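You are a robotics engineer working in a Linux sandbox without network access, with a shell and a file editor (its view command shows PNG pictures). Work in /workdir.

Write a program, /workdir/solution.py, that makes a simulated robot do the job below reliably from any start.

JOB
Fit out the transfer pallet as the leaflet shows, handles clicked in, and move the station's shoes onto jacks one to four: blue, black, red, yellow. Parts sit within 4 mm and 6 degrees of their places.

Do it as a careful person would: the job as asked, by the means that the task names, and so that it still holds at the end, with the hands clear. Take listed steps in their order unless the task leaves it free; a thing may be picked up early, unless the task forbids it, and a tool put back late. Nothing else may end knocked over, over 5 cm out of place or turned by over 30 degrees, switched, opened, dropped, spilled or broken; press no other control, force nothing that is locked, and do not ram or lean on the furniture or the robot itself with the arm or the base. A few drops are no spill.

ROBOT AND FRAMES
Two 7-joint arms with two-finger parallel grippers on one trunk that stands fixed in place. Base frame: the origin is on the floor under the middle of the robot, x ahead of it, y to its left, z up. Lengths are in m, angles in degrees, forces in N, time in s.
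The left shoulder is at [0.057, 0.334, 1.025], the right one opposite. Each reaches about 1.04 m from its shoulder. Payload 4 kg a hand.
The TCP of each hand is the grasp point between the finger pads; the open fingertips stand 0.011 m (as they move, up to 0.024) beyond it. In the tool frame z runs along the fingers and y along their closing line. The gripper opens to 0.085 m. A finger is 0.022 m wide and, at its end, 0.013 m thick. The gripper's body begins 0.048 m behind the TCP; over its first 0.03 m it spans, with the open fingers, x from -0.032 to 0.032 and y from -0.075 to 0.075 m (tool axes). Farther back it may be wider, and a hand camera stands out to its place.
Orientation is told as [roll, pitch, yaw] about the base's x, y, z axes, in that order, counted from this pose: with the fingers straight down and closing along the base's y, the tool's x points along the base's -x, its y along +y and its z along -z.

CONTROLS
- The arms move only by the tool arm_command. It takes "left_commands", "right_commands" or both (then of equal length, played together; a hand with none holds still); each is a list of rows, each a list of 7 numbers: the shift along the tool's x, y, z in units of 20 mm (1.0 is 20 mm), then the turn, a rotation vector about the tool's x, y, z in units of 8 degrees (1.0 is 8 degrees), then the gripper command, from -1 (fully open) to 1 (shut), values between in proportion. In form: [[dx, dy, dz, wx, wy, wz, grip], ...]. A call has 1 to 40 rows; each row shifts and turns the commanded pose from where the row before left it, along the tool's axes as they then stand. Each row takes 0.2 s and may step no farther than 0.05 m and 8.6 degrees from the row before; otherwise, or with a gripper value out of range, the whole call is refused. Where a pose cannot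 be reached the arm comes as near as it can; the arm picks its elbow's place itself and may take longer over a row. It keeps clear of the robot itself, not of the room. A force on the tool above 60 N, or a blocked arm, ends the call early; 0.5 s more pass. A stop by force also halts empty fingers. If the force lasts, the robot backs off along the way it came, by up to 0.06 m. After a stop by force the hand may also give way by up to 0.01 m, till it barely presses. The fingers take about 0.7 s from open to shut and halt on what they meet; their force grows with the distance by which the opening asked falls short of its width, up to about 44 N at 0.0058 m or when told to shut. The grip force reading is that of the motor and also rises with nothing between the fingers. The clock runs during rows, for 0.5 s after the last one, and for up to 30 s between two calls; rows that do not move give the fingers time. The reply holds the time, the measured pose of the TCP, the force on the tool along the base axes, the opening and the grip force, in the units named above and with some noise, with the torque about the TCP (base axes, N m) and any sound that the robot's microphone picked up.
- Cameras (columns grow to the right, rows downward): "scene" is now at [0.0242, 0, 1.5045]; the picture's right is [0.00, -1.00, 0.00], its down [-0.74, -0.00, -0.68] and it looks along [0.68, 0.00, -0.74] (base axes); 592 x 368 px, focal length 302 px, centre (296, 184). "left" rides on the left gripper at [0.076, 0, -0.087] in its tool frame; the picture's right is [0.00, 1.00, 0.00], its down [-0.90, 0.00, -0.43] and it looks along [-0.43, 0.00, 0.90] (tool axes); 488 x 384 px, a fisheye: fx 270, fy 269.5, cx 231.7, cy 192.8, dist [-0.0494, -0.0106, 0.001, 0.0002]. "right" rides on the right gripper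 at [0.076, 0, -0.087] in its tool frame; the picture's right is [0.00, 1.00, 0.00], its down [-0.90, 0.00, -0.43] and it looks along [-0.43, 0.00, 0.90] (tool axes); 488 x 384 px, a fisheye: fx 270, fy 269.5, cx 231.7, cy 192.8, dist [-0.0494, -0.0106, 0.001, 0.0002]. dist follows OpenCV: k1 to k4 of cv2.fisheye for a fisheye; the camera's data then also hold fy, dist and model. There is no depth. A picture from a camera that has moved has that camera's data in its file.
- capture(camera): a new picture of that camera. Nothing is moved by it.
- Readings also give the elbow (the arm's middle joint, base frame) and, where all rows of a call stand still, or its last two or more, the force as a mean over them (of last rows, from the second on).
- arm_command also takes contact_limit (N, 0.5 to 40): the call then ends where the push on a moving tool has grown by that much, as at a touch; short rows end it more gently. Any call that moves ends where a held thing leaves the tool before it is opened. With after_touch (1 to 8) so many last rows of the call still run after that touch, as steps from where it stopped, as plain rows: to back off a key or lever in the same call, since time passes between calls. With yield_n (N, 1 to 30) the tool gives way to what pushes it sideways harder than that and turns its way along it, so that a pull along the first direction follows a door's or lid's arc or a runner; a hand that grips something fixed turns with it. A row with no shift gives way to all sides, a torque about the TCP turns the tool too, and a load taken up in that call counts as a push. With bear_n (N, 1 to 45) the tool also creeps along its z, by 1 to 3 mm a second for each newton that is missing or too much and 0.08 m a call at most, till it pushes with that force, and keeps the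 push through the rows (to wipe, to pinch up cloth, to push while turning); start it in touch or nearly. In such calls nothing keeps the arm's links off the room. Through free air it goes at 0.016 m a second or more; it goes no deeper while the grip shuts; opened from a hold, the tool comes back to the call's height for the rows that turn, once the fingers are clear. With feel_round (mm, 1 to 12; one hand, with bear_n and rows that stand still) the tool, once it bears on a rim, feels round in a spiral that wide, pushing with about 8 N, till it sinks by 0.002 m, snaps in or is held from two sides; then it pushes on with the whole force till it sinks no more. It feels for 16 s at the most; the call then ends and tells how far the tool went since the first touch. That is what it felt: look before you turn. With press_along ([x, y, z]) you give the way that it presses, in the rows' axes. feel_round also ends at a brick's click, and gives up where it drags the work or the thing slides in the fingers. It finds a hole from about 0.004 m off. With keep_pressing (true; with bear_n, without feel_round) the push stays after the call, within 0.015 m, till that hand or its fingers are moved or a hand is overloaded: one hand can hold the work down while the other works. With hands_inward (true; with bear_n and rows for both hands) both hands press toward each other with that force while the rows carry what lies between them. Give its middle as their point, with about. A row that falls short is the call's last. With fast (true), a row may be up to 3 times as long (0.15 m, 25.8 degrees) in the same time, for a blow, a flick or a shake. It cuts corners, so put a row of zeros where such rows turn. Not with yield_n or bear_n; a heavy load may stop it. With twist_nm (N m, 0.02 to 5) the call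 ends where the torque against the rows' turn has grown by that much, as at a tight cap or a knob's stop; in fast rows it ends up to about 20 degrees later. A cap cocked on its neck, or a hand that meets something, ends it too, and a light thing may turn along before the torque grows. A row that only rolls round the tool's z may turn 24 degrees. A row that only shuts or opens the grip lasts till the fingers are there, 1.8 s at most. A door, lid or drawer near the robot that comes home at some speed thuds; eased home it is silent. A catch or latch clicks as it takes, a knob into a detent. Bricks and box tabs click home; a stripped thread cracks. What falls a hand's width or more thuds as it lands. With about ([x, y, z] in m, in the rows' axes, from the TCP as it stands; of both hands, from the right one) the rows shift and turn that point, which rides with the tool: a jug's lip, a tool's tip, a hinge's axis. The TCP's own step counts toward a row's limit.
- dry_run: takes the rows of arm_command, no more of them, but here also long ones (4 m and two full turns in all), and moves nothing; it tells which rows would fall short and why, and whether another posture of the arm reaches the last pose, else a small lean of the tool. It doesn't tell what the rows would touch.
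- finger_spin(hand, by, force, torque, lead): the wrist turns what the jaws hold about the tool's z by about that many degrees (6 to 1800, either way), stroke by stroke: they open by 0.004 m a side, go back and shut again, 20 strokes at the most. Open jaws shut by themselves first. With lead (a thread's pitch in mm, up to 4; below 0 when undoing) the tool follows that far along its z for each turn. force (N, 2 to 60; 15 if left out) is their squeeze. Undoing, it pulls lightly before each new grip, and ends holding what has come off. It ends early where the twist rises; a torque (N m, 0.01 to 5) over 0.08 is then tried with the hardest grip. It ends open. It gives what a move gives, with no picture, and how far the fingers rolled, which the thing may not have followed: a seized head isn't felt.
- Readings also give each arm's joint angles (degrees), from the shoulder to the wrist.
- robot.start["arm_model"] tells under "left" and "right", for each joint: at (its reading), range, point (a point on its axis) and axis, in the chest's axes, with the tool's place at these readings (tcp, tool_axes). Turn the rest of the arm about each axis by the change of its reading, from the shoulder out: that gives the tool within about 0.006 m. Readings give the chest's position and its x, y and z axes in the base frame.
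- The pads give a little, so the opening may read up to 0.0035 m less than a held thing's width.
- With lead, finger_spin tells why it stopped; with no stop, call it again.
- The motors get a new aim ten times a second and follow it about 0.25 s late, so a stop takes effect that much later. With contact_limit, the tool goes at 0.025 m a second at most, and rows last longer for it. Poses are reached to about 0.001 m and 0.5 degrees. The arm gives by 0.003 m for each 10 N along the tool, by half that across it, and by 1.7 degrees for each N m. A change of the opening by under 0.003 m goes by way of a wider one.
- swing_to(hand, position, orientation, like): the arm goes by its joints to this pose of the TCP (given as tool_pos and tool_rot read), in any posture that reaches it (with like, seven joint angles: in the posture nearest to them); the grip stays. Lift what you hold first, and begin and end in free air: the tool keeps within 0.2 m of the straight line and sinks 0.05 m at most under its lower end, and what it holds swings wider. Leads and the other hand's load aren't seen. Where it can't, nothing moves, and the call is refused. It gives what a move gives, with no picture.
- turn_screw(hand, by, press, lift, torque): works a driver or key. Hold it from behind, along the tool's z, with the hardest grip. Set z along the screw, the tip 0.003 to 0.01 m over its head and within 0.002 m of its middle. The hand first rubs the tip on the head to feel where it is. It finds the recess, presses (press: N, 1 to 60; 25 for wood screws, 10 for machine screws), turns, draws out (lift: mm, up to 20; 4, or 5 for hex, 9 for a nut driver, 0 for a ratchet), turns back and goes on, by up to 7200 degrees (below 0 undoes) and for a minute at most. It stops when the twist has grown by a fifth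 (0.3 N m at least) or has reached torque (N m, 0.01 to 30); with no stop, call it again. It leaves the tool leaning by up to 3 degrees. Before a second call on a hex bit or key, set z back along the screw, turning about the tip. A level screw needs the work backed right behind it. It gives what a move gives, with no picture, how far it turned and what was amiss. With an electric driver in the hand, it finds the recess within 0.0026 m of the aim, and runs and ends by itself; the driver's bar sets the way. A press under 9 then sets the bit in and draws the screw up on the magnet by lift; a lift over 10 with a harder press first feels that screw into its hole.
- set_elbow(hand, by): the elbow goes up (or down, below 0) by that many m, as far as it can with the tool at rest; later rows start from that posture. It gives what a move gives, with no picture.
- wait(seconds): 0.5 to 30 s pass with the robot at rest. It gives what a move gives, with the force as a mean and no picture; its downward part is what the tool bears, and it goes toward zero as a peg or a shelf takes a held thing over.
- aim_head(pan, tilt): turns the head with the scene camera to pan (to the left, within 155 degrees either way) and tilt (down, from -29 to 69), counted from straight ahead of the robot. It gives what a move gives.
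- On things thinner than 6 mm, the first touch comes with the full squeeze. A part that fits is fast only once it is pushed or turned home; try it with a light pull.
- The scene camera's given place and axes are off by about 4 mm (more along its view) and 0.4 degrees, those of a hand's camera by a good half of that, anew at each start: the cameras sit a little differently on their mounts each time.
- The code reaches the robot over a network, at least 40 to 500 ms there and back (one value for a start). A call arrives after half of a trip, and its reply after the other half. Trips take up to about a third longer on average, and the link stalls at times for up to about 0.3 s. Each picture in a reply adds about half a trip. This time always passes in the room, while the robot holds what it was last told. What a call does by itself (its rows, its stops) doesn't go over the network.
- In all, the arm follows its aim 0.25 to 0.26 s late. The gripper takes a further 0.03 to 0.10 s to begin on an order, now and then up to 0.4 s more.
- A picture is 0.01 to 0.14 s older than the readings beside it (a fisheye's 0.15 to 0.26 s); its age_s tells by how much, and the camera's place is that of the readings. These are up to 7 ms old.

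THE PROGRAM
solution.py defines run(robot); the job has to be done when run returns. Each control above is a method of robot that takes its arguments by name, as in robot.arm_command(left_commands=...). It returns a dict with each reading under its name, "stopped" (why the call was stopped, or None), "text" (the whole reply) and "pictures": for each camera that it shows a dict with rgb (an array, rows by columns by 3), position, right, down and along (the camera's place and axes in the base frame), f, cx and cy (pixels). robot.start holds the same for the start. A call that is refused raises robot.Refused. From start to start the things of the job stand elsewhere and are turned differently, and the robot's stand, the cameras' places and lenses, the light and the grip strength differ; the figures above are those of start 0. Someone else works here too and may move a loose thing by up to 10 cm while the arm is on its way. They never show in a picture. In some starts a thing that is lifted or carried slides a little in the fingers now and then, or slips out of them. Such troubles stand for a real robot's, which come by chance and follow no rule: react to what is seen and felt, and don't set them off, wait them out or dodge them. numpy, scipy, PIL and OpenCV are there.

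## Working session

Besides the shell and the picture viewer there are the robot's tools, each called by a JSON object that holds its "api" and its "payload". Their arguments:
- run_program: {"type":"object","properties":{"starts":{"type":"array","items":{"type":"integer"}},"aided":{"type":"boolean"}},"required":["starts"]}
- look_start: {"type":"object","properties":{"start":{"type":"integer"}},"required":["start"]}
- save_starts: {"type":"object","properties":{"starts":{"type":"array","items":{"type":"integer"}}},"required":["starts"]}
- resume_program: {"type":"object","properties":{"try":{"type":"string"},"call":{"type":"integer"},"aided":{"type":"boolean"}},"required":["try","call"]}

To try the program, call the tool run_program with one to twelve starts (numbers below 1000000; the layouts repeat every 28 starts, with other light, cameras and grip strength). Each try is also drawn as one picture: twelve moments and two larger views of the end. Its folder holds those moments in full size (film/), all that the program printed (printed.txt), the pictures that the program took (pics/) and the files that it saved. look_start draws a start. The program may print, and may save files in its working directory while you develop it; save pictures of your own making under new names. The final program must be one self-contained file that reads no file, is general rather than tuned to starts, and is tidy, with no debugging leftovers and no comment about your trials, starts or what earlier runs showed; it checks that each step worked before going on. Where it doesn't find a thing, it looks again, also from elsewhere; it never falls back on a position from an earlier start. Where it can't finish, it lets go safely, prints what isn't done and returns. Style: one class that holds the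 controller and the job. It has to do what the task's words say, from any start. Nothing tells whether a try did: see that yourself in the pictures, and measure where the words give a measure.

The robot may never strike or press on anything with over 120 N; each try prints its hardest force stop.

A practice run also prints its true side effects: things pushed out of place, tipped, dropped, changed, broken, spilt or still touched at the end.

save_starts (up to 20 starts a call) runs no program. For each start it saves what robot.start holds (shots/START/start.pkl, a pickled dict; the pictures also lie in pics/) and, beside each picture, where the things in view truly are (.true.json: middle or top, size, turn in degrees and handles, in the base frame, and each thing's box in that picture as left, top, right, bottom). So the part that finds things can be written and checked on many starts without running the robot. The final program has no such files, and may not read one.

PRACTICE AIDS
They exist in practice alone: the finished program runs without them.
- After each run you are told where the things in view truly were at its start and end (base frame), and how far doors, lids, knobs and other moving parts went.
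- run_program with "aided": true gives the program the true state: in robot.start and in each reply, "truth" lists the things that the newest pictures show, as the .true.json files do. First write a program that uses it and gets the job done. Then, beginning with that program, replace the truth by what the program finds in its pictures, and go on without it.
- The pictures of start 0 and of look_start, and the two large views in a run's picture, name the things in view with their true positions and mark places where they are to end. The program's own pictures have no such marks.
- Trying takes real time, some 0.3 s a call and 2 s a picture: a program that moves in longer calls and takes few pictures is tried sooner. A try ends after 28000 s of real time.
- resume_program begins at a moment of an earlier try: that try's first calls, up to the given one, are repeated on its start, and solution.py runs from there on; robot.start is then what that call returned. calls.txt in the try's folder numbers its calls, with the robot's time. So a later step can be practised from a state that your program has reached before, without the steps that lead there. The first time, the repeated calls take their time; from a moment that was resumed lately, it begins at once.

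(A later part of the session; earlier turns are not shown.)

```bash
                     and (part.clicked or name != 'handle')), None)

    def loose_parts(self):
        done = [id(self.filler(name, place)) for name, place in PLACES]
        return [part for part in self.parts if part.frame is not None and id(part) not in done]

    def next_pairs(self):
        """Parts and places of the leaflet's first step that is not done, paired from left to right."""
        for name in dict.fromkeys(name for name, _ in PLACES):
            places = [place for own, place in PLACES if own == name and not self.filler(own, place)]
            parts = [part for part in self.loose_parts() if part.name == name and (part.moves < MOST_MOVES or part.hand)]
            if name in SHOE_ORDER:
                places = [place for place in places if all(self.filler(own, under) for own, under in PLACES
                                                           if own in ('post', 'rest') and under[1, 3] == place[1, 3])]
            if parts and places:
                return list(zip(sorted(parts, key=lambda part: -(part.last if part.hand else part.frame)[1, 3]), places))
        return []

    def goals(self, part, place):
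        depth = (18 if part.kind == 'shoe' else SOCKET_DEPTH) * MM
        return [SimpleNamespace(frame=frame, base='pallet', depth=depth) for frame in seats(part.name, self.on_pallet(place))]

    def in_the_way(self, part, place):
        """Loose parts that lie where this one is to go."""
        column = cKDTree(np.concatenate([carry(shifted(self.on_pallet(place), UP * up), part.shape.skin) for up in (0, 0.02, 0.04)]))
        return [other for other in self.loose_parts() if other is not part and column.query(carry(other.frame, other.shape.skin))[0].min() < 0.004]

    def choose(self, pairs):
        """The part to fetch next and its plan: one of this step or, if none can go, one that keeps them from going."""
        plans = []
        for part, place in pairs:
            plans.append(cheapest([] if self.in_the_way(part, place) else [self.plan(part, self.goals(part, place))]))
            plans[-1].part, plans[-1].place = part, place
            if plans[-1].cost < DETOUR:
                break
        best = cheapest(plans)
        if best.cost > 4 * DETOUR:
            part, place = best.part, best.place
            spots = np.array([part.frame[:3, 3], self.on_pallet(place)[:3, 3]])
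            near = [other for other in self.loose_parts() if other is not part and np.linalg.norm(other.frame[:3, 3] - spots, axis=1).min() < 0.16]
            blocking = self.in_the_way(part, place) or (
                other for other in near if self.plan(part, self.goals(part, place), other).cost < min(best.cost - 2 * DETOUR, LAST_RESORT))
            for other in blocking:
                aside = self.plan(other, [], clear_of=spots)
                if np.isfinite(aside.cost) and other.moves < MOST_MOVES:
                    other.errand = ([], spots)
                    return other, aside
        best.part.errand = (self.goals(best.part, best.place), None)
        return best.part, best

    # ------------------------------------------------------------ planning

    def things(self, *without):
        return [thing for thing in (*self.fixtures.values(), *self.parts)
                if thing.frame is not None and not any(thing is other for other in without)]

    def obstacles(self, *without):
        points = np.concatenate([carry(thing.frame, thing.shape.skin) for thing in self.things(*without)])
        return points[points[:, 2] > self.bench + MM].astype(np.float32)

    def plan(self, part, goals, ignored=None, clear_of=None):
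        """The cheapest first leg of a part's way to a goal: there at once, to a place to take it up anew, or to the other hand."""
        obstacles, catalog = self.obstacles(part, ignored), grips_of(part.kind)
        prices = catalog.costs + np.array([sum(4.0 * alike(catalog.frames, grip) for own, grip in [(None, pose()), *part.shunned] if own != OTHER[hand])
                                           for hand in HANDS])
        if part.hand:
            grips = SimpleNamespace(frames=inverse(part.hold)[None], widths=np.array([part.width]))
            costs, openings = np.where(np.array(HANDS) == part.hand, 0, np.inf)[:, None], [0.0]
        else:
            grips = catalog
            costs, openings = rate(catalog, part.frame, obstacles, self.bench)
            costs += prices

        def grip(chosen, k, opening):
            return SimpleNamespace(frame=chosen.frames[k], width=chosen.widths[k], opening=opening)

        def carried(target, afterwards):
            there, releases = rate(grips, target.frame, obstacles, self.bench, np.isfinite(costs))
            side, k = np.unravel_index((costs + there).argmin(), costs.shape)
            return SimpleNamespace(cost=(costs + there)[side, k] + afterwards, hand=HANDS[side], grip=grip(grips, k, openings[k]),
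                                   target=target, release=releases[k], taking=None)

        best = cheapest([carried(goal, 0) for goal in goals])
        if best.cost < DETOUR + 1:
            return best
        finishing = prices + np.min([rate(catalog, goal.frame, obstacles, self.bench)[0] for goal in goals], axis=0) if goals else 0 * prices
        onward = finishing if goals else finishing + np.inf
        for park in self.parks(part, obstacles, clear_of):
            there = rate(catalog, park.frame, obstacles, self.bench)[0]
            afterwards = DETOUR + park.price + min((there + finishing).min(), LAST_RESORT)
            best, onward = cheapest([best, carried(park, afterwards)]), np.minimum(onward, prices + there + afterwards)
        point = np.r_[self.fixtures['pallet'].frame[0, 3] - 0.11, 0, self.bench + 0.16]
        for side, hand in enumerate(HANDS):
            if costs[side].min() + HAND_OVER + onward[1 - side].min() < best.cost:
                cost, k, taken, spot = meeting(hand, part.shape, point, grips, costs[side], catalog, onward[1 - side])
                best = cheapest([best, SimpleNamespace(cost=cost + HAND_OVER, hand=hand, grip=grip(grips, k, openings[k]), target=spot,
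                                                       taking=grip(catalog, taken, catalog.widths[taken] + SLACKS[0][0]))])
        return best

    def parks(self, part, obstacles, clear_of):
        """Where a part can wait: a shoe on a free jack of the station, any part on a free spot of the bench, or where it was."""
        tree = cKDTree(obstacles)
        parks = [SimpleNamespace(frame=part.last, base=None, depth=0.018, price=LAST_RESORT)] if part.hand else []
        if part.kind == 'shoe':
            jacks = [self.fixtures['station'].frame @ jack for jack in JACKS]
            parks += [SimpleNamespace(frame=jack, base='station', depth=0.018, price=0) for jack in jacks
                      if not any(sits(other, jack, 0.05, 180) for other in self.parts if not other.hand)]
        resting = part.last if part.hand else part.frame
        stance = np.eye(3) if part.kind in ('post', 'rest') else resting[:3, :3]
        if part.kind == 'handle' and stance[2, 2] > 0.9 or part.kind == 'shoe' and stance[2, 2] > 0.95:
            return parks
        spots = PLAN[::2, ::4][self.inland[::2, ::4] > 0.04] + UP * self.bench
        prices = 2 * ramp(self.inland[plan_cells(spots)], 0.13, 0.04) + 2 * ramp(tree.query(spots + UP * 0.09, distance_upper_bound=0.1)[0], 0.1, 0.03)
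        if clear_of is not None:
            prices += 20 * ramp(np.linalg.norm(spots[:, None] - clear_of, axis=2).min(axis=1), 0.2, 0.1)
        ranks = prices + 4 * np.abs(spots[:, 1]) + 8 * ramp(spots[:, 0], 0.65, 1.0)
        outline, chosen = part.shape.probes - part.shape.middle, []
        for k in np.argsort(ranks)[:1500]:
            if len(chosen) < 4 and all(np.linalg.norm(spots[k] - spot) > 0.06 for spot in chosen):
                turns = turn('z', np.arange(0, 180, 45) * (2 if part.kind == 'shoe' else 1)) @ stance
                frames = pose(spots[k] - UP * ((part.shape.vertices - part.shape.middle) @ stance[2]).min(), turns)
                free = tree.query(carry(frames, outline), distance_upper_bound=0.02)[0].min(axis=1) > 0.012
                price = prices[k] + (0 if part.kind in ('post', 'rest') else 2 * DETOUR)
                parks += [SimpleNamespace(frame=frame @ pose(-part.shape.middle), base=None, depth=0.0, price=price) for frame in frames[free]]
                chosen += [spots[k]] * bool(free.any())
        return parks
E
cat > src/55_job.py <<'E'
    # ------------------------------------------------------------ moving

    def measured(self, hand):
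        return pose(self.reply[hand + '_tool_pos'], turn('xyz', *self.reply[hand + '_tool_rot']) @ np.diag([-1.0, 1.0, -1.0]))

    def width(self, hand):
        return self.reply[hand + '_gripper_width']

    def force(self, hand):
        return np.array(self.reply[hand + '_wrist_force'])

    def load(self, hand):
        return next((part for part in self.parts if part.hand == hand), None)

    def set_aim(self, hand, tool):
        self.aim[hand] = tool
        if part := self.load(hand):
            part.frame = tool @ part.hold

    def send(self, hand, poses, **limits):
        """Takes a hand through poses that lie a row apart; False if it was stopped on the way."""
        for first in range(0, len(poses), 40):
            chunk = poses[first:first + 40]
            steps = inverse(np.r_[self.aim[hand][None], chunk[:-1]]) @ chunk
            rows = np.c_[steps[:, :3, 3] / 0.02, np.degrees(spin_of(steps[:, :3, :3])) / 8,
                         np.full(len(chunk), 1 - 2 * self.opening[hand] / WIDEST)]
            self.reply = self.robot.arm_command(**{hand + '_commands': rows.tolist()}, **limits)
            astray = self.reply['stopped'] or 'out of reach' in self.reply['text']
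            self.set_aim(hand, self.measured(hand) if astray else chunk[-1])
            self.feel_load(hand)
            if astray:
                return False
        return True

    def feel_load(self, hand):
        part = self.load(hand)
        if part and self.width(hand) < 0.35 * part.width:
            self.lose(part)
            raise RuntimeError(f'the {part.name} has left the {hand} hand')

    def glide(self, hand, goal, stride=0.02, **limits):
        return self.send(hand, sweep(self.aim[hand], goal, stride=stride), **limits)

    def set_opening(self, hand, opening):
        if opening != self.opening[hand]:
            self.opening[hand] = opening
            self.send(hand, np.array([self.aim[hand]] * 2))

    def relief(self, hand):
        """How high a hand and its load have to pass over each cell of the plan."""
        heights = np.zeros(PLAN.shape[:2], np.float32)
        if self.inland is not None:
            other = OTHER[hand]
            points = np.r_[self.obstacles(self.load(hand)), carry(self.aim[other], hand_shape(85).skin)]
            blind = not self.load(hand) or any(part.frame is None for part in self.parts)
            heights[self.inland > -0.03] = self.bench + (0.11 if blind else 0.005)
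            np.maximum.at(heights, plan_cells(points), points[:, 2])
        return cv2.dilate(heights, cv2.getStructuringElement(cv2.MORPH_ELLIPSE, (9, 9))) + 0.022

    def body(self, hand):
        """Points on a hand and on what it holds, in the tool frame."""
        part, skin = self.load(hand), hand_shape(round(self.width(hand) / MM)).skin
        return np.r_[skin, carry(part.hold, part.shape.probes)] if part else skin

    def travel(self, hand, goal):
        """Up, over all that stands between, and down to a pose."""
        for _ in range(3):
            if alike(self.aim[hand], goal, 0.004, 2):
                return
            twist = SIDE[hand] * self.reply[hand + '_joint angles'][6]
            path = np.r_[self.aim[hand][None], course(hand, self.aim[hand], goal, twist)]
            points = carry(path, self.body(hand))
            needed = path[:, 2, 3] + (self.relief(hand)[plan_cells(points)] - points[..., 2]).max(axis=1).clip(0)
            needed = maximum_filter(needed, 3, mode='nearest')
            path[:, 2, 3] = np.minimum(np.maximum.accumulate(needed), np.maximum.accumulate(needed[::-1])[::-1])
            self.send(hand, through(self.aim[hand], *(within_reach(hand, tool) for tool in path), goal))
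        if not alike(self.aim[hand], goal, 0.008, 4):
            raise RuntimeError(f'the {hand} hand did not get where it was sent')

    def call_on(self, hand):
        """Gets the other arm out of this one's way."""
        self.travel(OTHER[hand], home(OTHER[hand]))

    def back_off(self, hand, distance=APPROACH):
        self.glide(hand, backed(self.aim[hand], distance), stride=0.01)

    def relax(self, hand, idle):
        """Gives way to what pushes on a hand."""
        for _ in range(3):
            self.reply = self.robot.wait(seconds=0.5)
            push = self.force(hand) - idle
            if np.linalg.norm(push) < 1.5:
                break
            self.glide(hand, shifted(self.aim[hand], np.clip(0.4 * MM * push, -0.005, 0.005)))

    # ------------------------------------------------------------ seeing

    def look(self, camera):
        self.reply = self.robot.wait(seconds=0.5)
        picture = self.robot.capture(camera=camera)['pictures'][camera]
        self.pictures += 1
        view = develop(picture, self.gains[camera])
        self.gains[camera], view.camera = view.gain, camera
        frame = pose(picture['position'], Rotation.from_matrix(np.c_[picture['right'], picture['down'], picture['along']]).as_matrix())
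        if camera in HANDS:
            tool = frame @ inverse(CAMERA)
            self.set_aim(camera, pose((tool + self.measured(camera))[:3, 3] / 2, tool[:3, :3]))
            self.feel_load(camera)
            frame = self.aim[camera] @ CAMERA
        view.frame, view.hands = frame @ self.mounts[camera], []
        for hand, tool in self.aim.items():
            elbow = np.array(self.reply[hand + '_elbow'])
            view.hands += [(hand_shape(round(self.width(hand) / MM)), tool), limb(shoulder(hand), elbow), limb(elbow, backed(tool, WRIST)[:3, 3])]
        return expect(view, self.things())

    def render(self, views, *without):
        return [expect(view, self.things(*without)) for view in views]

    def look_from(self, hand, tools):
        self.call_on(hand)
        views = []
        for tool in tools:
            self.travel(hand, tool)
            self.set_opening(hand, WIDEST)
            views.append(self.look(hand))
        return views

    def look_round(self, hand, point, count=3):
        return self.look_from(hand, vantages(hand, point, self.bench + 0.15, count, self.pictures))

    def tour(self):
        """Pictures of all that the arms can reach, from the head and from both hands; each tour takes them a little differently."""
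        for hand in HANDS:
            self.travel(hand, home(hand))
        views = [self.look('scene')]
        for hand, sideways in (('left', (0.47, 0.15)), ('right', (-0.5, -0.15))):
            points = [(0.59, sideways[0], 0.76), (0.78, 0.85 * sideways[0], 0.76), (0.78, 0.7 * sideways[1], 0.76), (0.59, sideways[1], 0.76)]
            points = points + np.random.default_rng(self.pictures).uniform(-0.03, 0.03, (4, 3)) * (0.5, 1, 0)
            views += self.look_from(hand, [looking_at(point, pointing(tilt), 0.33) for point, tilt in zip(points, (20, 32, 32, 20))])
        return views

    def survey(self):
        """Finds the pallet, calibrates the cameras on it, then finds all else."""
        views = self.tour()
        pallet = find_fixture(views, shape_of('pallet'), 'yellow', (0.55, -0.65, 0.72), (0.95, 0.5, 0.81))
        if pallet.quality < 0.3:
            raise RuntimeError('the pallet is not in the pictures')
        self.bench = pallet.frame[2, 3] - PALLET_HEIGHT * MM
        for hand in HANDS[::-1]:
            views += self.look_round(hand, carry(pallet.frame, (0, 0.07 * SIDE[hand] + 0.07, 0)), 4)
        frame, errors = calibrate(views, shape_of('pallet'), pallet.frame)
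        for camera, error in errors.items():
            self.mounts[camera] = self.mounts[camera] @ error
        for view in views:
            view.frame = view.frame @ errors[view.camera]
        self.settle_in(views, frame)

    def settle_in(self, views, frame):
        self.fixtures = {'pallet': SimpleNamespace(shape=shape_of('pallet'), frame=frame)}
        x, self.bench = frame[0, 3], frame[2, 3] - PALLET_HEIGHT * MM
        for name, telltale, height, nearest, farthest in (('station', 'slate', STATION_HEIGHT, -0.1, 0.1), ('rack', 'slate', RACK_HEIGHT, -0.26, -0.1),
                                                          ('leaflet', 'paper', 0, 0.1, 0.34)):
            top = self.bench + height * MM
            found = find_fixture(self.render(views[:9]), shape_of(name), telltale, (x + nearest, -0.6, top), (x + farthest, 0.6, top))
            self.fixtures[name] = SimpleNamespace(shape=shape_of(name), frame=found.frame)
        self.inland = bench_map(views, self.bench)
        self.locate(views)
        self.refit(views, 'station', leeway(5, 5, 1, 0.01, 0.01, 2))

    def refit(self, views, name, errors):
        """Fits a fixture anew; what stands in it goes with it. False if it does not show where it was."""
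        fixture = self.fixtures[name]
        seen = judged(views, fixture.shape, *fit(self.render(views, fixture), fixture.shape, fixture.frame, errors, reaches=(6, 4, 3, 2, 2)))
        if seen.match > STILL:
            for part in [self.filler(*place) for place in PLACES if name == 'pallet']:
                if part:
                    part.frame = seen.frame @ inverse(fixture.frame) @ part.frame
            fixture.frame = seen.frame
        return seen.match > STILL or seen.covered < 0.15

    def lose(self, part):
        if part.hand:
            part.last = shifted(part.frame, UP * (self.bench - part.frame[2, 3]))
        elif part.frame is not None:
            part.last = part.frame
        part.frame = part.hand = None

    def review(self, views, *without):
        """Checks the resting parts that show well; those that are not where they were count as lost."""
        self.render(views)
        for part in self.things(*self.fixtures.values(), *without):
            close = [view for view in views if np.linalg.norm(view.frame[:3, 3] - part.frame[:3, 3]) < 0.42]
            if close and not part.hand and resemblance(close, part.shape, part.frame)[1] > 0.45:
                seen = judged(close, part.shape, *fit(close, part.shape, part.frame, leeway(2, 2, 2, 1, 1, 2), reaches=(4, 3, 2)))
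                if seen.match < STILL:
                    self.lose(part)

    def locate(self, views):
        """Finds lost parts in the views: first where they would be expected, then wherever their colours show."""
        spots = PLAN[::2, ::2]
        inside = self.inland[::2, ::2] > -0.01
        spots = spots[inside.any(axis=1)][:, inside.any(axis=0)]
        grid = (spots[:, :, None] + UP * (self.bench + np.arange(0.006, 0.15, 0.012))[:, None]).astype(np.float32)
        for kind, telltales in TELLTALES.items():
            lost = [part for part in self.parts if part.kind == kind and part.frame is None]
            shape, tried, finds = shape_of('leather' if kind == 'shoe' else kind), [], []
            hints = [part.last for part in lost if part.last is not None] + [self.fixtures['station'].frame @ jack for jack in JACKS if kind == 'shoe']
            for number in range(6):
                if not lost:
                    break
                self.render(views)
                paints = [paint for paint in telltales if number and (paint not in SHOE_ORDER or any(part.name == paint for part in lost))]
                seeds = [(paint, seed) for paint in paints for seed in clusters(views, [paint], grid, shape.radius / 0.06, len(lost) + 2 * number - 2)]
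                for paint, seed in seeds:
                    if all(paint != old or np.linalg.norm(seed - spot) > 0.02 for old, spot in tried) and (close := nearest_views(views, seed)):
                        tried.append((paint, seed))
                        hints.append(find_near(close, shape, seed, paint, self.bench).frame)
                finds = [refine(close, shape, frame) for frame in hints if (close := nearest_views(views, carry(frame, shape.middle)))]
                hints = [found.frame for found in finds if found.quality > 0.6 * SURE]
                for found in sorted(finds, key=merit_of, reverse=True):
                    if lost and found.quality > SURE + 0.1 * (number < 2) and found.covered > 0.5:
                        self.adopt(views, lost, found.frame)
                        lost = [part for part in lost if part.frame is None]

    def adopt(self, views, lost, frame):
        """Gives a find to the lost part that it looks like, unless it is a known thing seen twice."""
        shape = lost[0].shape
        if (cKDTree(self.obstacles()).query(carry(frame, shape.probes), distance_upper_bound=0.01)[0] < 0.004).mean() > 0.4:
            return
        if lost[0].kind == 'shoe':
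            close = nearest_views(views, carry(frame, shape.middle))
            colour = max(SHOE_ORDER, key=lambda name: resemblance(close, shape_of(name), frame, [name])[0] - 0.15 * (name == 'black'))
            lost = [part for part in lost if part.name == colour]
        if lost:
            part = min(lost, key=lambda part: np.inf if part.last is None else apart(part.last, frame)[0])
            part.clicked = part.clicked and apart(part.last, frame)[0] < 0.004
            part.frame, part.searches = frame, 0

    def search(self, part):
        """Looks for a part around its last place and, if that has failed, everywhere."""
        part.searches += 1
        if part.last is None or part.searches % 2 == 0:
            views = self.tour()
        else:
            point = carry(part.last, part.shape.middle)
            views = self.look_round('left' if point[1] > 0.03 else 'right', point, 4) + [self.look('scene')]
        self.review(views)
        self.locate(views)

    def check(self):
        """A last look at the pallet from several sides."""
        views = self.look_round('right', self.on_pallet(pose((0, 0, 0.04)))[:3, 3], 4)
        self.refit(views, 'pallet', leeway(2, 2, 1, 0.01, 0.01, 0.5))
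        self.review(views)

    # ------------------------------------------------------------ handling

    def fetch(self, part, plan):
        part.moves += 1
        if not np.isfinite(plan.cost):
            self.lose(part)
            raise RuntimeError(f'no grip gets the {part.name} on its way')
        hand = plan.hand
        self.call_on(hand)
        self.travel(hand, backed(part.frame @ plan.grip.frame, APPROACH))
        self.close_on(hand, part, plan.grip)
        part.last, part.clicked = part.frame, False
        self.attach(hand, part)
        self.glide(hand, within_reach(hand, shifted(self.aim[hand], UP * 0.03)), stride=0.005)
        self.sight_load(part)

    def close_on(self, hand, part, grip):
        """From the start of the way in: looks, goes in, looks again and shuts the fingers on a part."""
        try:
            self.set_opening(hand, grip.opening)
            for arrived in (False, True):
                view = self.look(hand)
                if not arrived and not part.hand:
                    known = len(self.things())
                    self.review([view], part)
                    if len(self.things()) < known:
                        raise RuntimeError(f'something near the {part.name} has moved')
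                level = 0.3 if part.frame[2, 2] > 0.9999 and not part.hand else 2
                seen = track(self.render([view], part), part.shape, part.frame, leeway(3, 3, 1.5, level, level, 4))
                if seen.covered > 0.1 and seen.match < STILL and not part.hand:
                    self.lose(part)
                if part.frame is None or seen.covered > 0.1 and seen.match < STILL:
                    raise RuntimeError(f'the {part.name} is not where it was')
                middle, before, part.frame = pose(part.shape.middle), part.frame, seen.frame
                if not alike(before @ middle, part.frame @ middle, 0.008, 10):
                    raise RuntimeError(f'the {part.name} has shifted')
                tool = part.frame @ grip.frame
                if not arrived:
                    self.glide(hand, backed(tool, APPROACH))
                if not self.glide(hand, tool, stride=0.005, contact_limit=6) and not alike(self.aim[hand], tool, 0.004, 4):
                    part.shunned.append((hand, grip.frame))
                    raise RuntimeError(f'the {hand} hand met something on its way to the {part.name}')
            self.set_opening(hand, 0.0)
            if not max(0.004, grip.width - 0.010) < self.width(hand) < grip.width + 0.007:
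                part.shunned.append((hand, grip.frame))
                self.set_opening(hand, grip.opening)
                raise RuntimeError(f'the {hand} hand did not shut on the {part.name}')
        except RuntimeError:
            self.back_off(hand)
            raise

    def attach(self, hand, part):
        part.hand, part.hold, part.width = hand, inverse(self.aim[hand]) @ part.frame, self.width(hand) + 0.002

    def sight_load(self, part):
        """Measures how a part lies in the fingers; returns the picture."""
        hand = part.hand
        view = self.look(hand)
        seen = track(self.render([view], part), part.shape, part.frame, leeway(4, 1.5, 4, 2.5, 8, 2.5), self.aim[hand])
        if seen.match > STILL:
            part.hold, part.frame = inverse(self.aim[hand]) @ seen.frame, seen.frame
        return view

    def deliver(self, part):
        goals, clear_of = part.errand
        part.moves += 0.5
        plan = self.plan(part, goals if part.moves < MOST_MOVES else [], clear_of=clear_of)
        if not np.isfinite(plan.cost) or part.moves > MOST_MOVES + 1:
            self.abandon(part)
        elif plan.taking:
            self.hand_over(part, plan)
        else:
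            self.set_down(part, plan)

    def hand_over(self, part, plan):
        giver, taker = part.hand, OTHER[part.hand]
        self.call_on(giver)
        tools = {giver: plan.target @ inverse(part.hold), taker: plan.target @ plan.taking.frame}
        points = np.concatenate([carry(tools[giver], self.body(giver)), carry(tools[taker], self.body(taker))])
        rise = max(0, (self.relief(giver)[plan_cells(points)] - points[:, 2]).max())
        self.travel(giver, within_reach(giver, shifted(tools[giver], UP * rise)))
        self.sight_load(part)
        try:
            self.travel(taker, backed(part.frame @ plan.taking.frame, 2 * APPROACH))
            self.glide(taker, backed(part.frame @ plan.taking.frame, APPROACH), contact_limit=8)
            self.close_on(taker, part, plan.taking)
        except RuntimeError:
            part.shunned.append((taker, plan.taking.frame))
            raise
        release = part.width + SLACKS[0][0]
        self.attach(taker, part)
        self.set_opening(giver, min(release, WIDEST))
        self.back_off(giver, 2 * APPROACH)
        self.call_on(taker)
        self.sight_load(part)

    def set_down(self, part, plan):
        """Brings a part over its place, lowers it till it sits, and lets go."""
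        hand, target = part.hand, plan.target
        hover = UP * (target.depth + 0.012)
        self.call_on(hand)
        self.travel(hand, shifted(target.frame, hover + UP * 0.01) @ inverse(part.hold))
        for pecks in (PECKS[:1], PECKS[:7], PECKS):
            seat = self.line_up(part, target, hover)
            idle = self.force(hand)
            if any(self.lower(part, shifted(seat, peck), target.depth) for peck in pecks) and self.press_home(part, seat, target, idle):
                break
            self.glide(hand, shifted(self.aim[hand], hover), stride=0.005)
        else:
            part.shunned.append((hand, inverse(part.hold)))
            part.errand = ([], None)
            raise RuntimeError(f'the {part.name} does not go into its place')
        part.hand, part.frame = None, seat
        self.set_opening(hand, plan.release)
        self.back_off(hand)
        self.review([self.look(hand)])

    def line_up(self, part, target, hover):
        """Measures part and place in one picture and holds the one over the other; returns the part's pose when it sits."""
        hand, seat = part.hand, target.frame
        for _ in range(3):
            before = part.hold
            view = self.sight_load(part)
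            if not alike(before, part.hold, 0.012, 10):
                raise RuntimeError(f'the {part.name} has slid in the fingers')
            if target.base:
                fixture = self.fixtures[target.base]
                self.refit([view], target.base, leeway(1.5, 1.5, 1, 0.01, 0.01, 0.2))
                seat = fixture.frame @ target.local
            goal = shifted(seat, hover) @ inverse(part.hold)
            close = alike(shifted(self.aim[hand], UP * (goal - self.aim[hand])[2, 3]), goal, 0.004, 3)
            self.glide(hand, goal, stride=0.006)
            if close:
                break
        return seat

    def height_over(self, part, seat):
        return (self.measured(part.hand) @ part.hold)[2, 3] - seat[2, 3]

    def lower(self, part, seat, depth):
        """Lowers a part till it touches; True if it has got past the rim."""
        hand, tool = part.hand, seat @ inverse(part.hold)
        start = shifted(tool, UP * (depth + 0.004))
        self.send(hand, through(self.aim[hand], shifted(self.aim[hand], UP * max(0, (start - self.aim[hand])[2, 3])), start))
        self.glide(hand, shifted(tool, -UP * 0.004), stride=0.0015, contact_limit=4 if depth else 2.5)
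        return self.height_over(part, seat) < max(depth - 0.005, 0.004)

    def press_home(self, part, seat, target, idle):
        """Presses a part that has entered its place down, and checks by feel and by sight that it sits."""
        hand, heard = part.hand, self.reply['text']
        for limit in (8, 16)[:2 * bool(target.base)]:
            self.relax(hand, idle)
            self.glide(hand, shifted(self.aim[hand], -UP * (self.height_over(part, seat) + limit * MM)), stride=0.0015, contact_limit=limit)
            heard += self.reply['text']
            if self.height_over(part, seat) < 0.002 and (part.kind != 'handle' or 'snap' in heard):
                break
        self.relax(hand, idle)
        if part.kind == 'handle' and target.base:
            self.glide(hand, shifted(self.aim[hand], UP * 0.002))
            self.reply = self.robot.wait(seconds=0.6)
            part.clicked = 'pop' not in self.reply['text'] and ('snap' in heard or (self.force(hand) - idle)[2] < -2.5)
            self.glide(hand, shifted(self.aim[hand], -UP * 0.002))
            if not part.clicked:
                return False
        self.sight_load(part)
        return alike(part.frame, seat, 0.0055, 8)

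    def abandon(self, part):
        """Lowers a part that has nowhere to go onto the bench and lets go."""
        hand = part.hand
        self.travel(hand, within_reach(hand, shifted(part.last, UP * 0.03) @ inverse(part.hold)))
        self.glide(hand, shifted(self.aim[hand], -UP * 0.05), stride=0.004, contact_limit=3)
        self.lose(part)
        self.set_opening(hand, min(part.width + SLACKS[0][0], WIDEST))
        self.back_off(hand)


def run(robot):
    Job(robot).run()
E
python3 - <<'E'
s=open('/workdir/src/50_job.py').read()
s=s.replace("""return [SimpleNamespace(frame=frame, base='pallet', depth=depth) for frame in seats(part.name, self.on_pallet(place))]""",
"""return [SimpleNamespace(frame=self.on_pallet(seat), local=seat, base='pallet', depth=depth) for seat in seats(part.name, place)]""")
s=s.replace("""            jacks = [self.fixtures['station'].frame @ jack for jack in JACKS]
            parks += [SimpleNamespace(frame=jack, base='station', depth=0.018, price=0) for jack in jacks
                      if not any(sits(other, jack, 0.05, 180) for other in self.parts if not other.hand)]""",
"""            station = self.fixtures['station'].frame
            parks += [SimpleNamespace(frame=station @ jack, local=jack, base='station', depth=0.018, price=0) for jack in JACKS
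                      if not any(sits(other, station @ jack, 0.05, 180) for other in self.parts if not other.hand)]""")
s=s.replace("moves=0, searches=0, shunned=[])","errand=None, moves=0, searches=0, shunned=[])")
open('/workdir/src/50_job.py','w').write(s)
s=open('/workdir/dev/common.py').read()
s=s.replace("""    for f in sorted(glob.glob('/workdir/src/*.py')):
        if not names or any(n in f for n in names): exec(compile(text(f),f,'exec'),g)
""","""    src='\\n'.join(text(f) for f in sorted(glob.glob('/workdir/src/*.py')) if not names or any(n in f for n in names))
    open('/tmp/all.py','w').write(src); exec(compile(src,'/tmp/all.py','exec'),g)
""")
open('/workdir/dev/common.py','w').write(s)
E
cat > dev/t16.py <<'E'
import sys; sys.path.insert(0,'dev')
from common import *
srcs()
def ypr(f): return Rotation.from_matrix(f[:3,:3]).as_euler('ZYX',degrees=True)
class R: start={h+k:v for h in HANDS for k,v in (('_tool_pos',[0,0,1]),('_tool_rot',[0,0,0]))}
def truth(s):
    T={}
    for f in glob.glob('shots/%d/pics/*.true.json'%s):
        for t in json.load(open(f))['things']: T[(t['name'],tuple(t['centre']))]=t
    return list(T.values())
def go(s):
    T=time.time(); V=[rawview(load('runs/010_start%d/v%02d.pkl'%(s,k))) for k in (0,1,5,6,7,8,9,2,4,3,10,11,12)]
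    j=Job(R); j.render(V)
    p=find_fixture(V[:7], shape_of('pallet'), 'yellow', (0.55, -0.65, 0.72), (0.95, 0.5, 0.81))
    P,M=calibrate(V,shape_of('pallet'),p.frame); print(s,'pallet q %.2f'%p.quality,P[:3,3]*1000,time.time()-T)
    for v in V: v.frame=v.raw@M[v.camera]
    ad=j.adopt
    def adopt(views,lost,frame):
        n=len(j.things()); c=nearest_views(views,carry(frame,lost[0].shape.middle)); f=refine(c,shape_of('leather' if lost[0].kind=='shoe' else lost[0].kind),frame); ad(views,lost,frame)
        if len(j.things())>n:
            p=[p for p in lost if p.frame is not None][0]; mid=carry(frame,p.shape.middle); t=min((t for t in truth(s) if p.kind in t['name']),key=lambda t:np.linalg.norm(mid-t['centre']))
            print('   %-7s q %.2f like %.2f ag %.2f cov %.1f'%(p.name,f.quality,f.like,f.agreeing,f.covered),(mid-t['centre'])*1000,ypr(frame).round(),t['yaw'],t['tilt'],'%.0fs'%(time.time()-T))
    j.adopt=adopt
    j.settle_in(V,P)
    for n,f in j.fixtures.items(): print('  ',n,(f.frame[:3,3]-P[:3,3])*1000,ypr(f.frame)[0].round(1))
    print('   lost',[p.name for p in j.parts if p.frame is None],time.time()-T)
    pickle.dump(({n:f.frame for n,f in j.fixtures.items()},[p.frame for p in j.parts],j.inland,j.bench,M),open('dev/world%d.pkl'%s,'wb'))
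if __name__=='__main__':
    for s in sys.argv[1:]: go(int(s))
E
(OMP_NUM_THREADS=1 python3 dev/t16.py 8 1 2 > /tmp/a.txt 2>&1 &  OMP_NUM_THREADS=1 python3 dev/t16.py 3 11 14 > /tmp/b.txt 2>&1; wait; cat /tmp/a.txt /tmp/b.txt)
```

```text
8 pallet q 0.30 [ 767.91 -156.5   746.85] 11.44727349281311
   red     q 0.61 like 0.86 ag 0.42 cov 3.9 [  7.38  -0.94 -19.08] [-13.   6. -78.] 167.0 79 60s
   yellow  q 0.57 like 0.82 ag 0.50 cov 3.4 [  7.2   -1.6  -13.47] [-0. -0. -0.] 180.0 0 60s
   handle  q 0.67 like 0.87 ag 0.64 cov 3.4 [ 2.2   0.38 -6.89] [-90.  -0.  -0.] 0.0 0 74s
   handle  q 0.52 like 0.74 ag 0.47 cov 3.5 [1.89 1.43 3.74] [-90.  -0.  -0.] 0.0 0 75s
   post    q 0.54 like 0.82 ag 0.37 cov 5.6 [  9.86  -4.7  -14.97] [ 54.   1. -18.] 144.0 0 102s
   post    q 0.52 like 0.80 ag 0.38 cov 5.9 [  6.76   0.32 -13.11] [159.  -2.  -5.] -112.0 0 102s
   pallet [0. 0. 0.] 0.3
   station [  5.53 343.48 -17.92] -2.9
   rack [-169.95  105.7    -6.01] -0.4
   leaflet [210.33  47.34 -24.  ] -0.5
   lost ['post', 'post', 'rest', 'rest', 'rest', 'rest', 'blue', 'black'] 116.85047745704651
1 pallet q 0.32 [ 781.69 -238.35  688.88] 7.11070442199707
   post    q 0.54 like 0.90 ag 0.28 cov 4.4 [200.55  -2.1   76.12] [166.  16.  -7.] -175.0 0 133s
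   post    q 0.52 like 0.91 ag 0.25 cov 5.6 [167.15  -2.45  79.14] [-9. -9. -1.] -175.0 0 133s
   pallet [0. 0. 0.] -0.9
   station [ -1.88 448.75 -17.98] -0.3
   rack [-189.4   188.16   -6.  ] -0.5
   leaflet [190.55 146.62 -24.  ] -1.3
   lost ['handle', 'handle', 'post', 'post', 'rest', 'rest', 'rest', 'rest', 'blue', 'black', 'red', 'yellow'] 160.60208106040955
2 pallet q 0.28 [ 786.65 -386.7   704.96] 6.562732219696045
   blue    q 0.58 like 0.87 ag 0.45 cov 3.5 [ 1.08  1.17 -5.92] [ 0.  0. -0.] 180.0 0 77s
   red     q 0.52 like 0.75 ag 0.38 cov 5.5 [ 1.54  1.67 -8.32] [115.  15. -85.] -64.0 81 87s
   handle  q 0.56 like 0.81 ag 0.46 cov 3.4 [ 1.27 -3.75 -0.77] [-91.  -0.   0.] 0.0 0 108s
   handle  q 0.55 like 0.74 ag 0.47 cov 3.4 [ 2.61 -0.03 -3.52] [-89.  -2.   3.] 0.0 0 108s
   post    q 0.54 like 0.82 ag 0.42 cov 5.3 [ 4.63 -1.44 -9.35] [ 63.   4. -17.] 153.0 0 154s
   pallet [0. 0. 0.] -0.0
   station [  0.05 483.43 -18.01] -4.1
   rack [-187.28  238.35   -6.  ] 0.6
   leaflet [193.98 253.32 -24.  ] -12.6
   lost ['post', 'post', 'post', 'rest', 'rest', 'rest', 'rest', 'black', 'yellow'] 182.30913019180298
3 pallet q 0.31 [ 792.93 -311.43  659.42] 10.104016542434692
   handle  q 0.57 like 0.78 ag 0.49 cov 3.2 [ 2.58  6.66 -2.14] [-90.  15.  -3.] 0.0 0 83s
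   post    q 0.57 like 0.82 ag 0.44 cov 5.3 [  4.62 -10.19 -21.05] [-85.  -0.   0.] -175.0 0 114s
   post    q 0.56 like 0.83 ag 0.41 cov 4.7 [  2.01 -11.78 -13.15] [-1. 10. -5.] -90.0 0 114s
   pallet [0. 0. 0.] 0.2
   station [ 21.87 557.27 -17.99] 5.0
   rack [-204.91  246.09   -6.  ] -0.1
   leaflet [330.84 176.28 -24.  ] 10.1
   lost ['handle', 'post', 'post', 'rest', 'rest', 'rest', 'rest', 'blue', 'black', 'red', 'yellow'] 135.08368468284607
11 pallet q 0.24 [ 768.44 -155.84  741.33] 8.388142585754395
   red     q 0.62 like 0.86 ag 0.46 cov 3.8 [-3.07 -3.45 -1.78] [-1.  0. -0.] 180.0 0 56s
   blue    q 0.52 like 0.80 ag 0.38 cov 3.6 [ -3.87   6.76 -10.76] [2. 5. 5.] 180.0 0 81s
   handle  q 0.55 like 0.72 ag 0.55 cov 3.6 [  0.03   2.29 -10.55] [-90.  -2.   7.] 0.0 0 102s
   handle  q 0.55 like 0.77 ag 0.51 cov 3.4 [-3.01  4.1   5.97] [-90.  -0.  -0.] 0.0 0 102s
   rest    q 0.55 like 0.73 ag 0.49 cov 4.1 [-2.83  4.25  3.44] [109.   0.  -0.] 17.0 0 112s
   post    q 0.62 like 0.88 ag 0.48 cov 3.9 [-2.73 -2.5  -3.31] [-147.   -0.    0.] -57.0 0 127s
   post    q 0.58 like 0.85 ag 0.43 cov 4.8 [-0.72 -1.45 -8.67] [134.   0.  -0.] 44.0 0 134s
   post    q 0.60 like 0.88 ag 0.46 cov 3.8 [-6.82  1.63  3.96] [105.  -0.  -0.] 18.0 0 134s
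   post    q 0.64 like 0.88 ag 0.49 cov 3.3 [-1.36  3.01  1.55] [ 78. -19.   3.] 170.0 0 137s
   pallet [0. 0. 0.] -0.4
   station [  1.7  348.75 -17.99] 0.5
   rack [-178.93   98.28   -5.93] 0.4
   leaflet [161.84 287.17 -24.  ] -27.0
   lost ['rest', 'rest', 'rest', 'black', 'yellow'] 137.58506560325623
14 pallet q 0.33 [ 780.42 -273.12  716.19] 6.782281875610352
   red     q 0.57 like 0.78 ag 0.44 cov 4.6 [  1.78  -0.23 -10.65] [ 22. -30.  -1.] -159.0 32 69s
   post    q 0.55 like 0.82 ag 0.45 cov 4.7 [ 2.15 -0.37 -8.13] [-179.    3.   -8.] -90.0 0 153s
   post    q 0.55 like 0.91 ag 0.33 cov 2.5 [246.94   9.2  -57.31] [-17.   7.  60.] -90.0 0 163s
   pallet [0. 0. 0.] -0.0
   station [  8.   476.54 -18.02] -2.7
   rack [-190.07  219.21   -5.98] 0.5
   leaflet [284.8  130.18 -24.  ] 20.6
   lost ['handle', 'handle', 'post', 'post', 'rest', 'rest', 'rest', 'rest', 'blue', 'black', 'yellow'] 185.82486534118652
```

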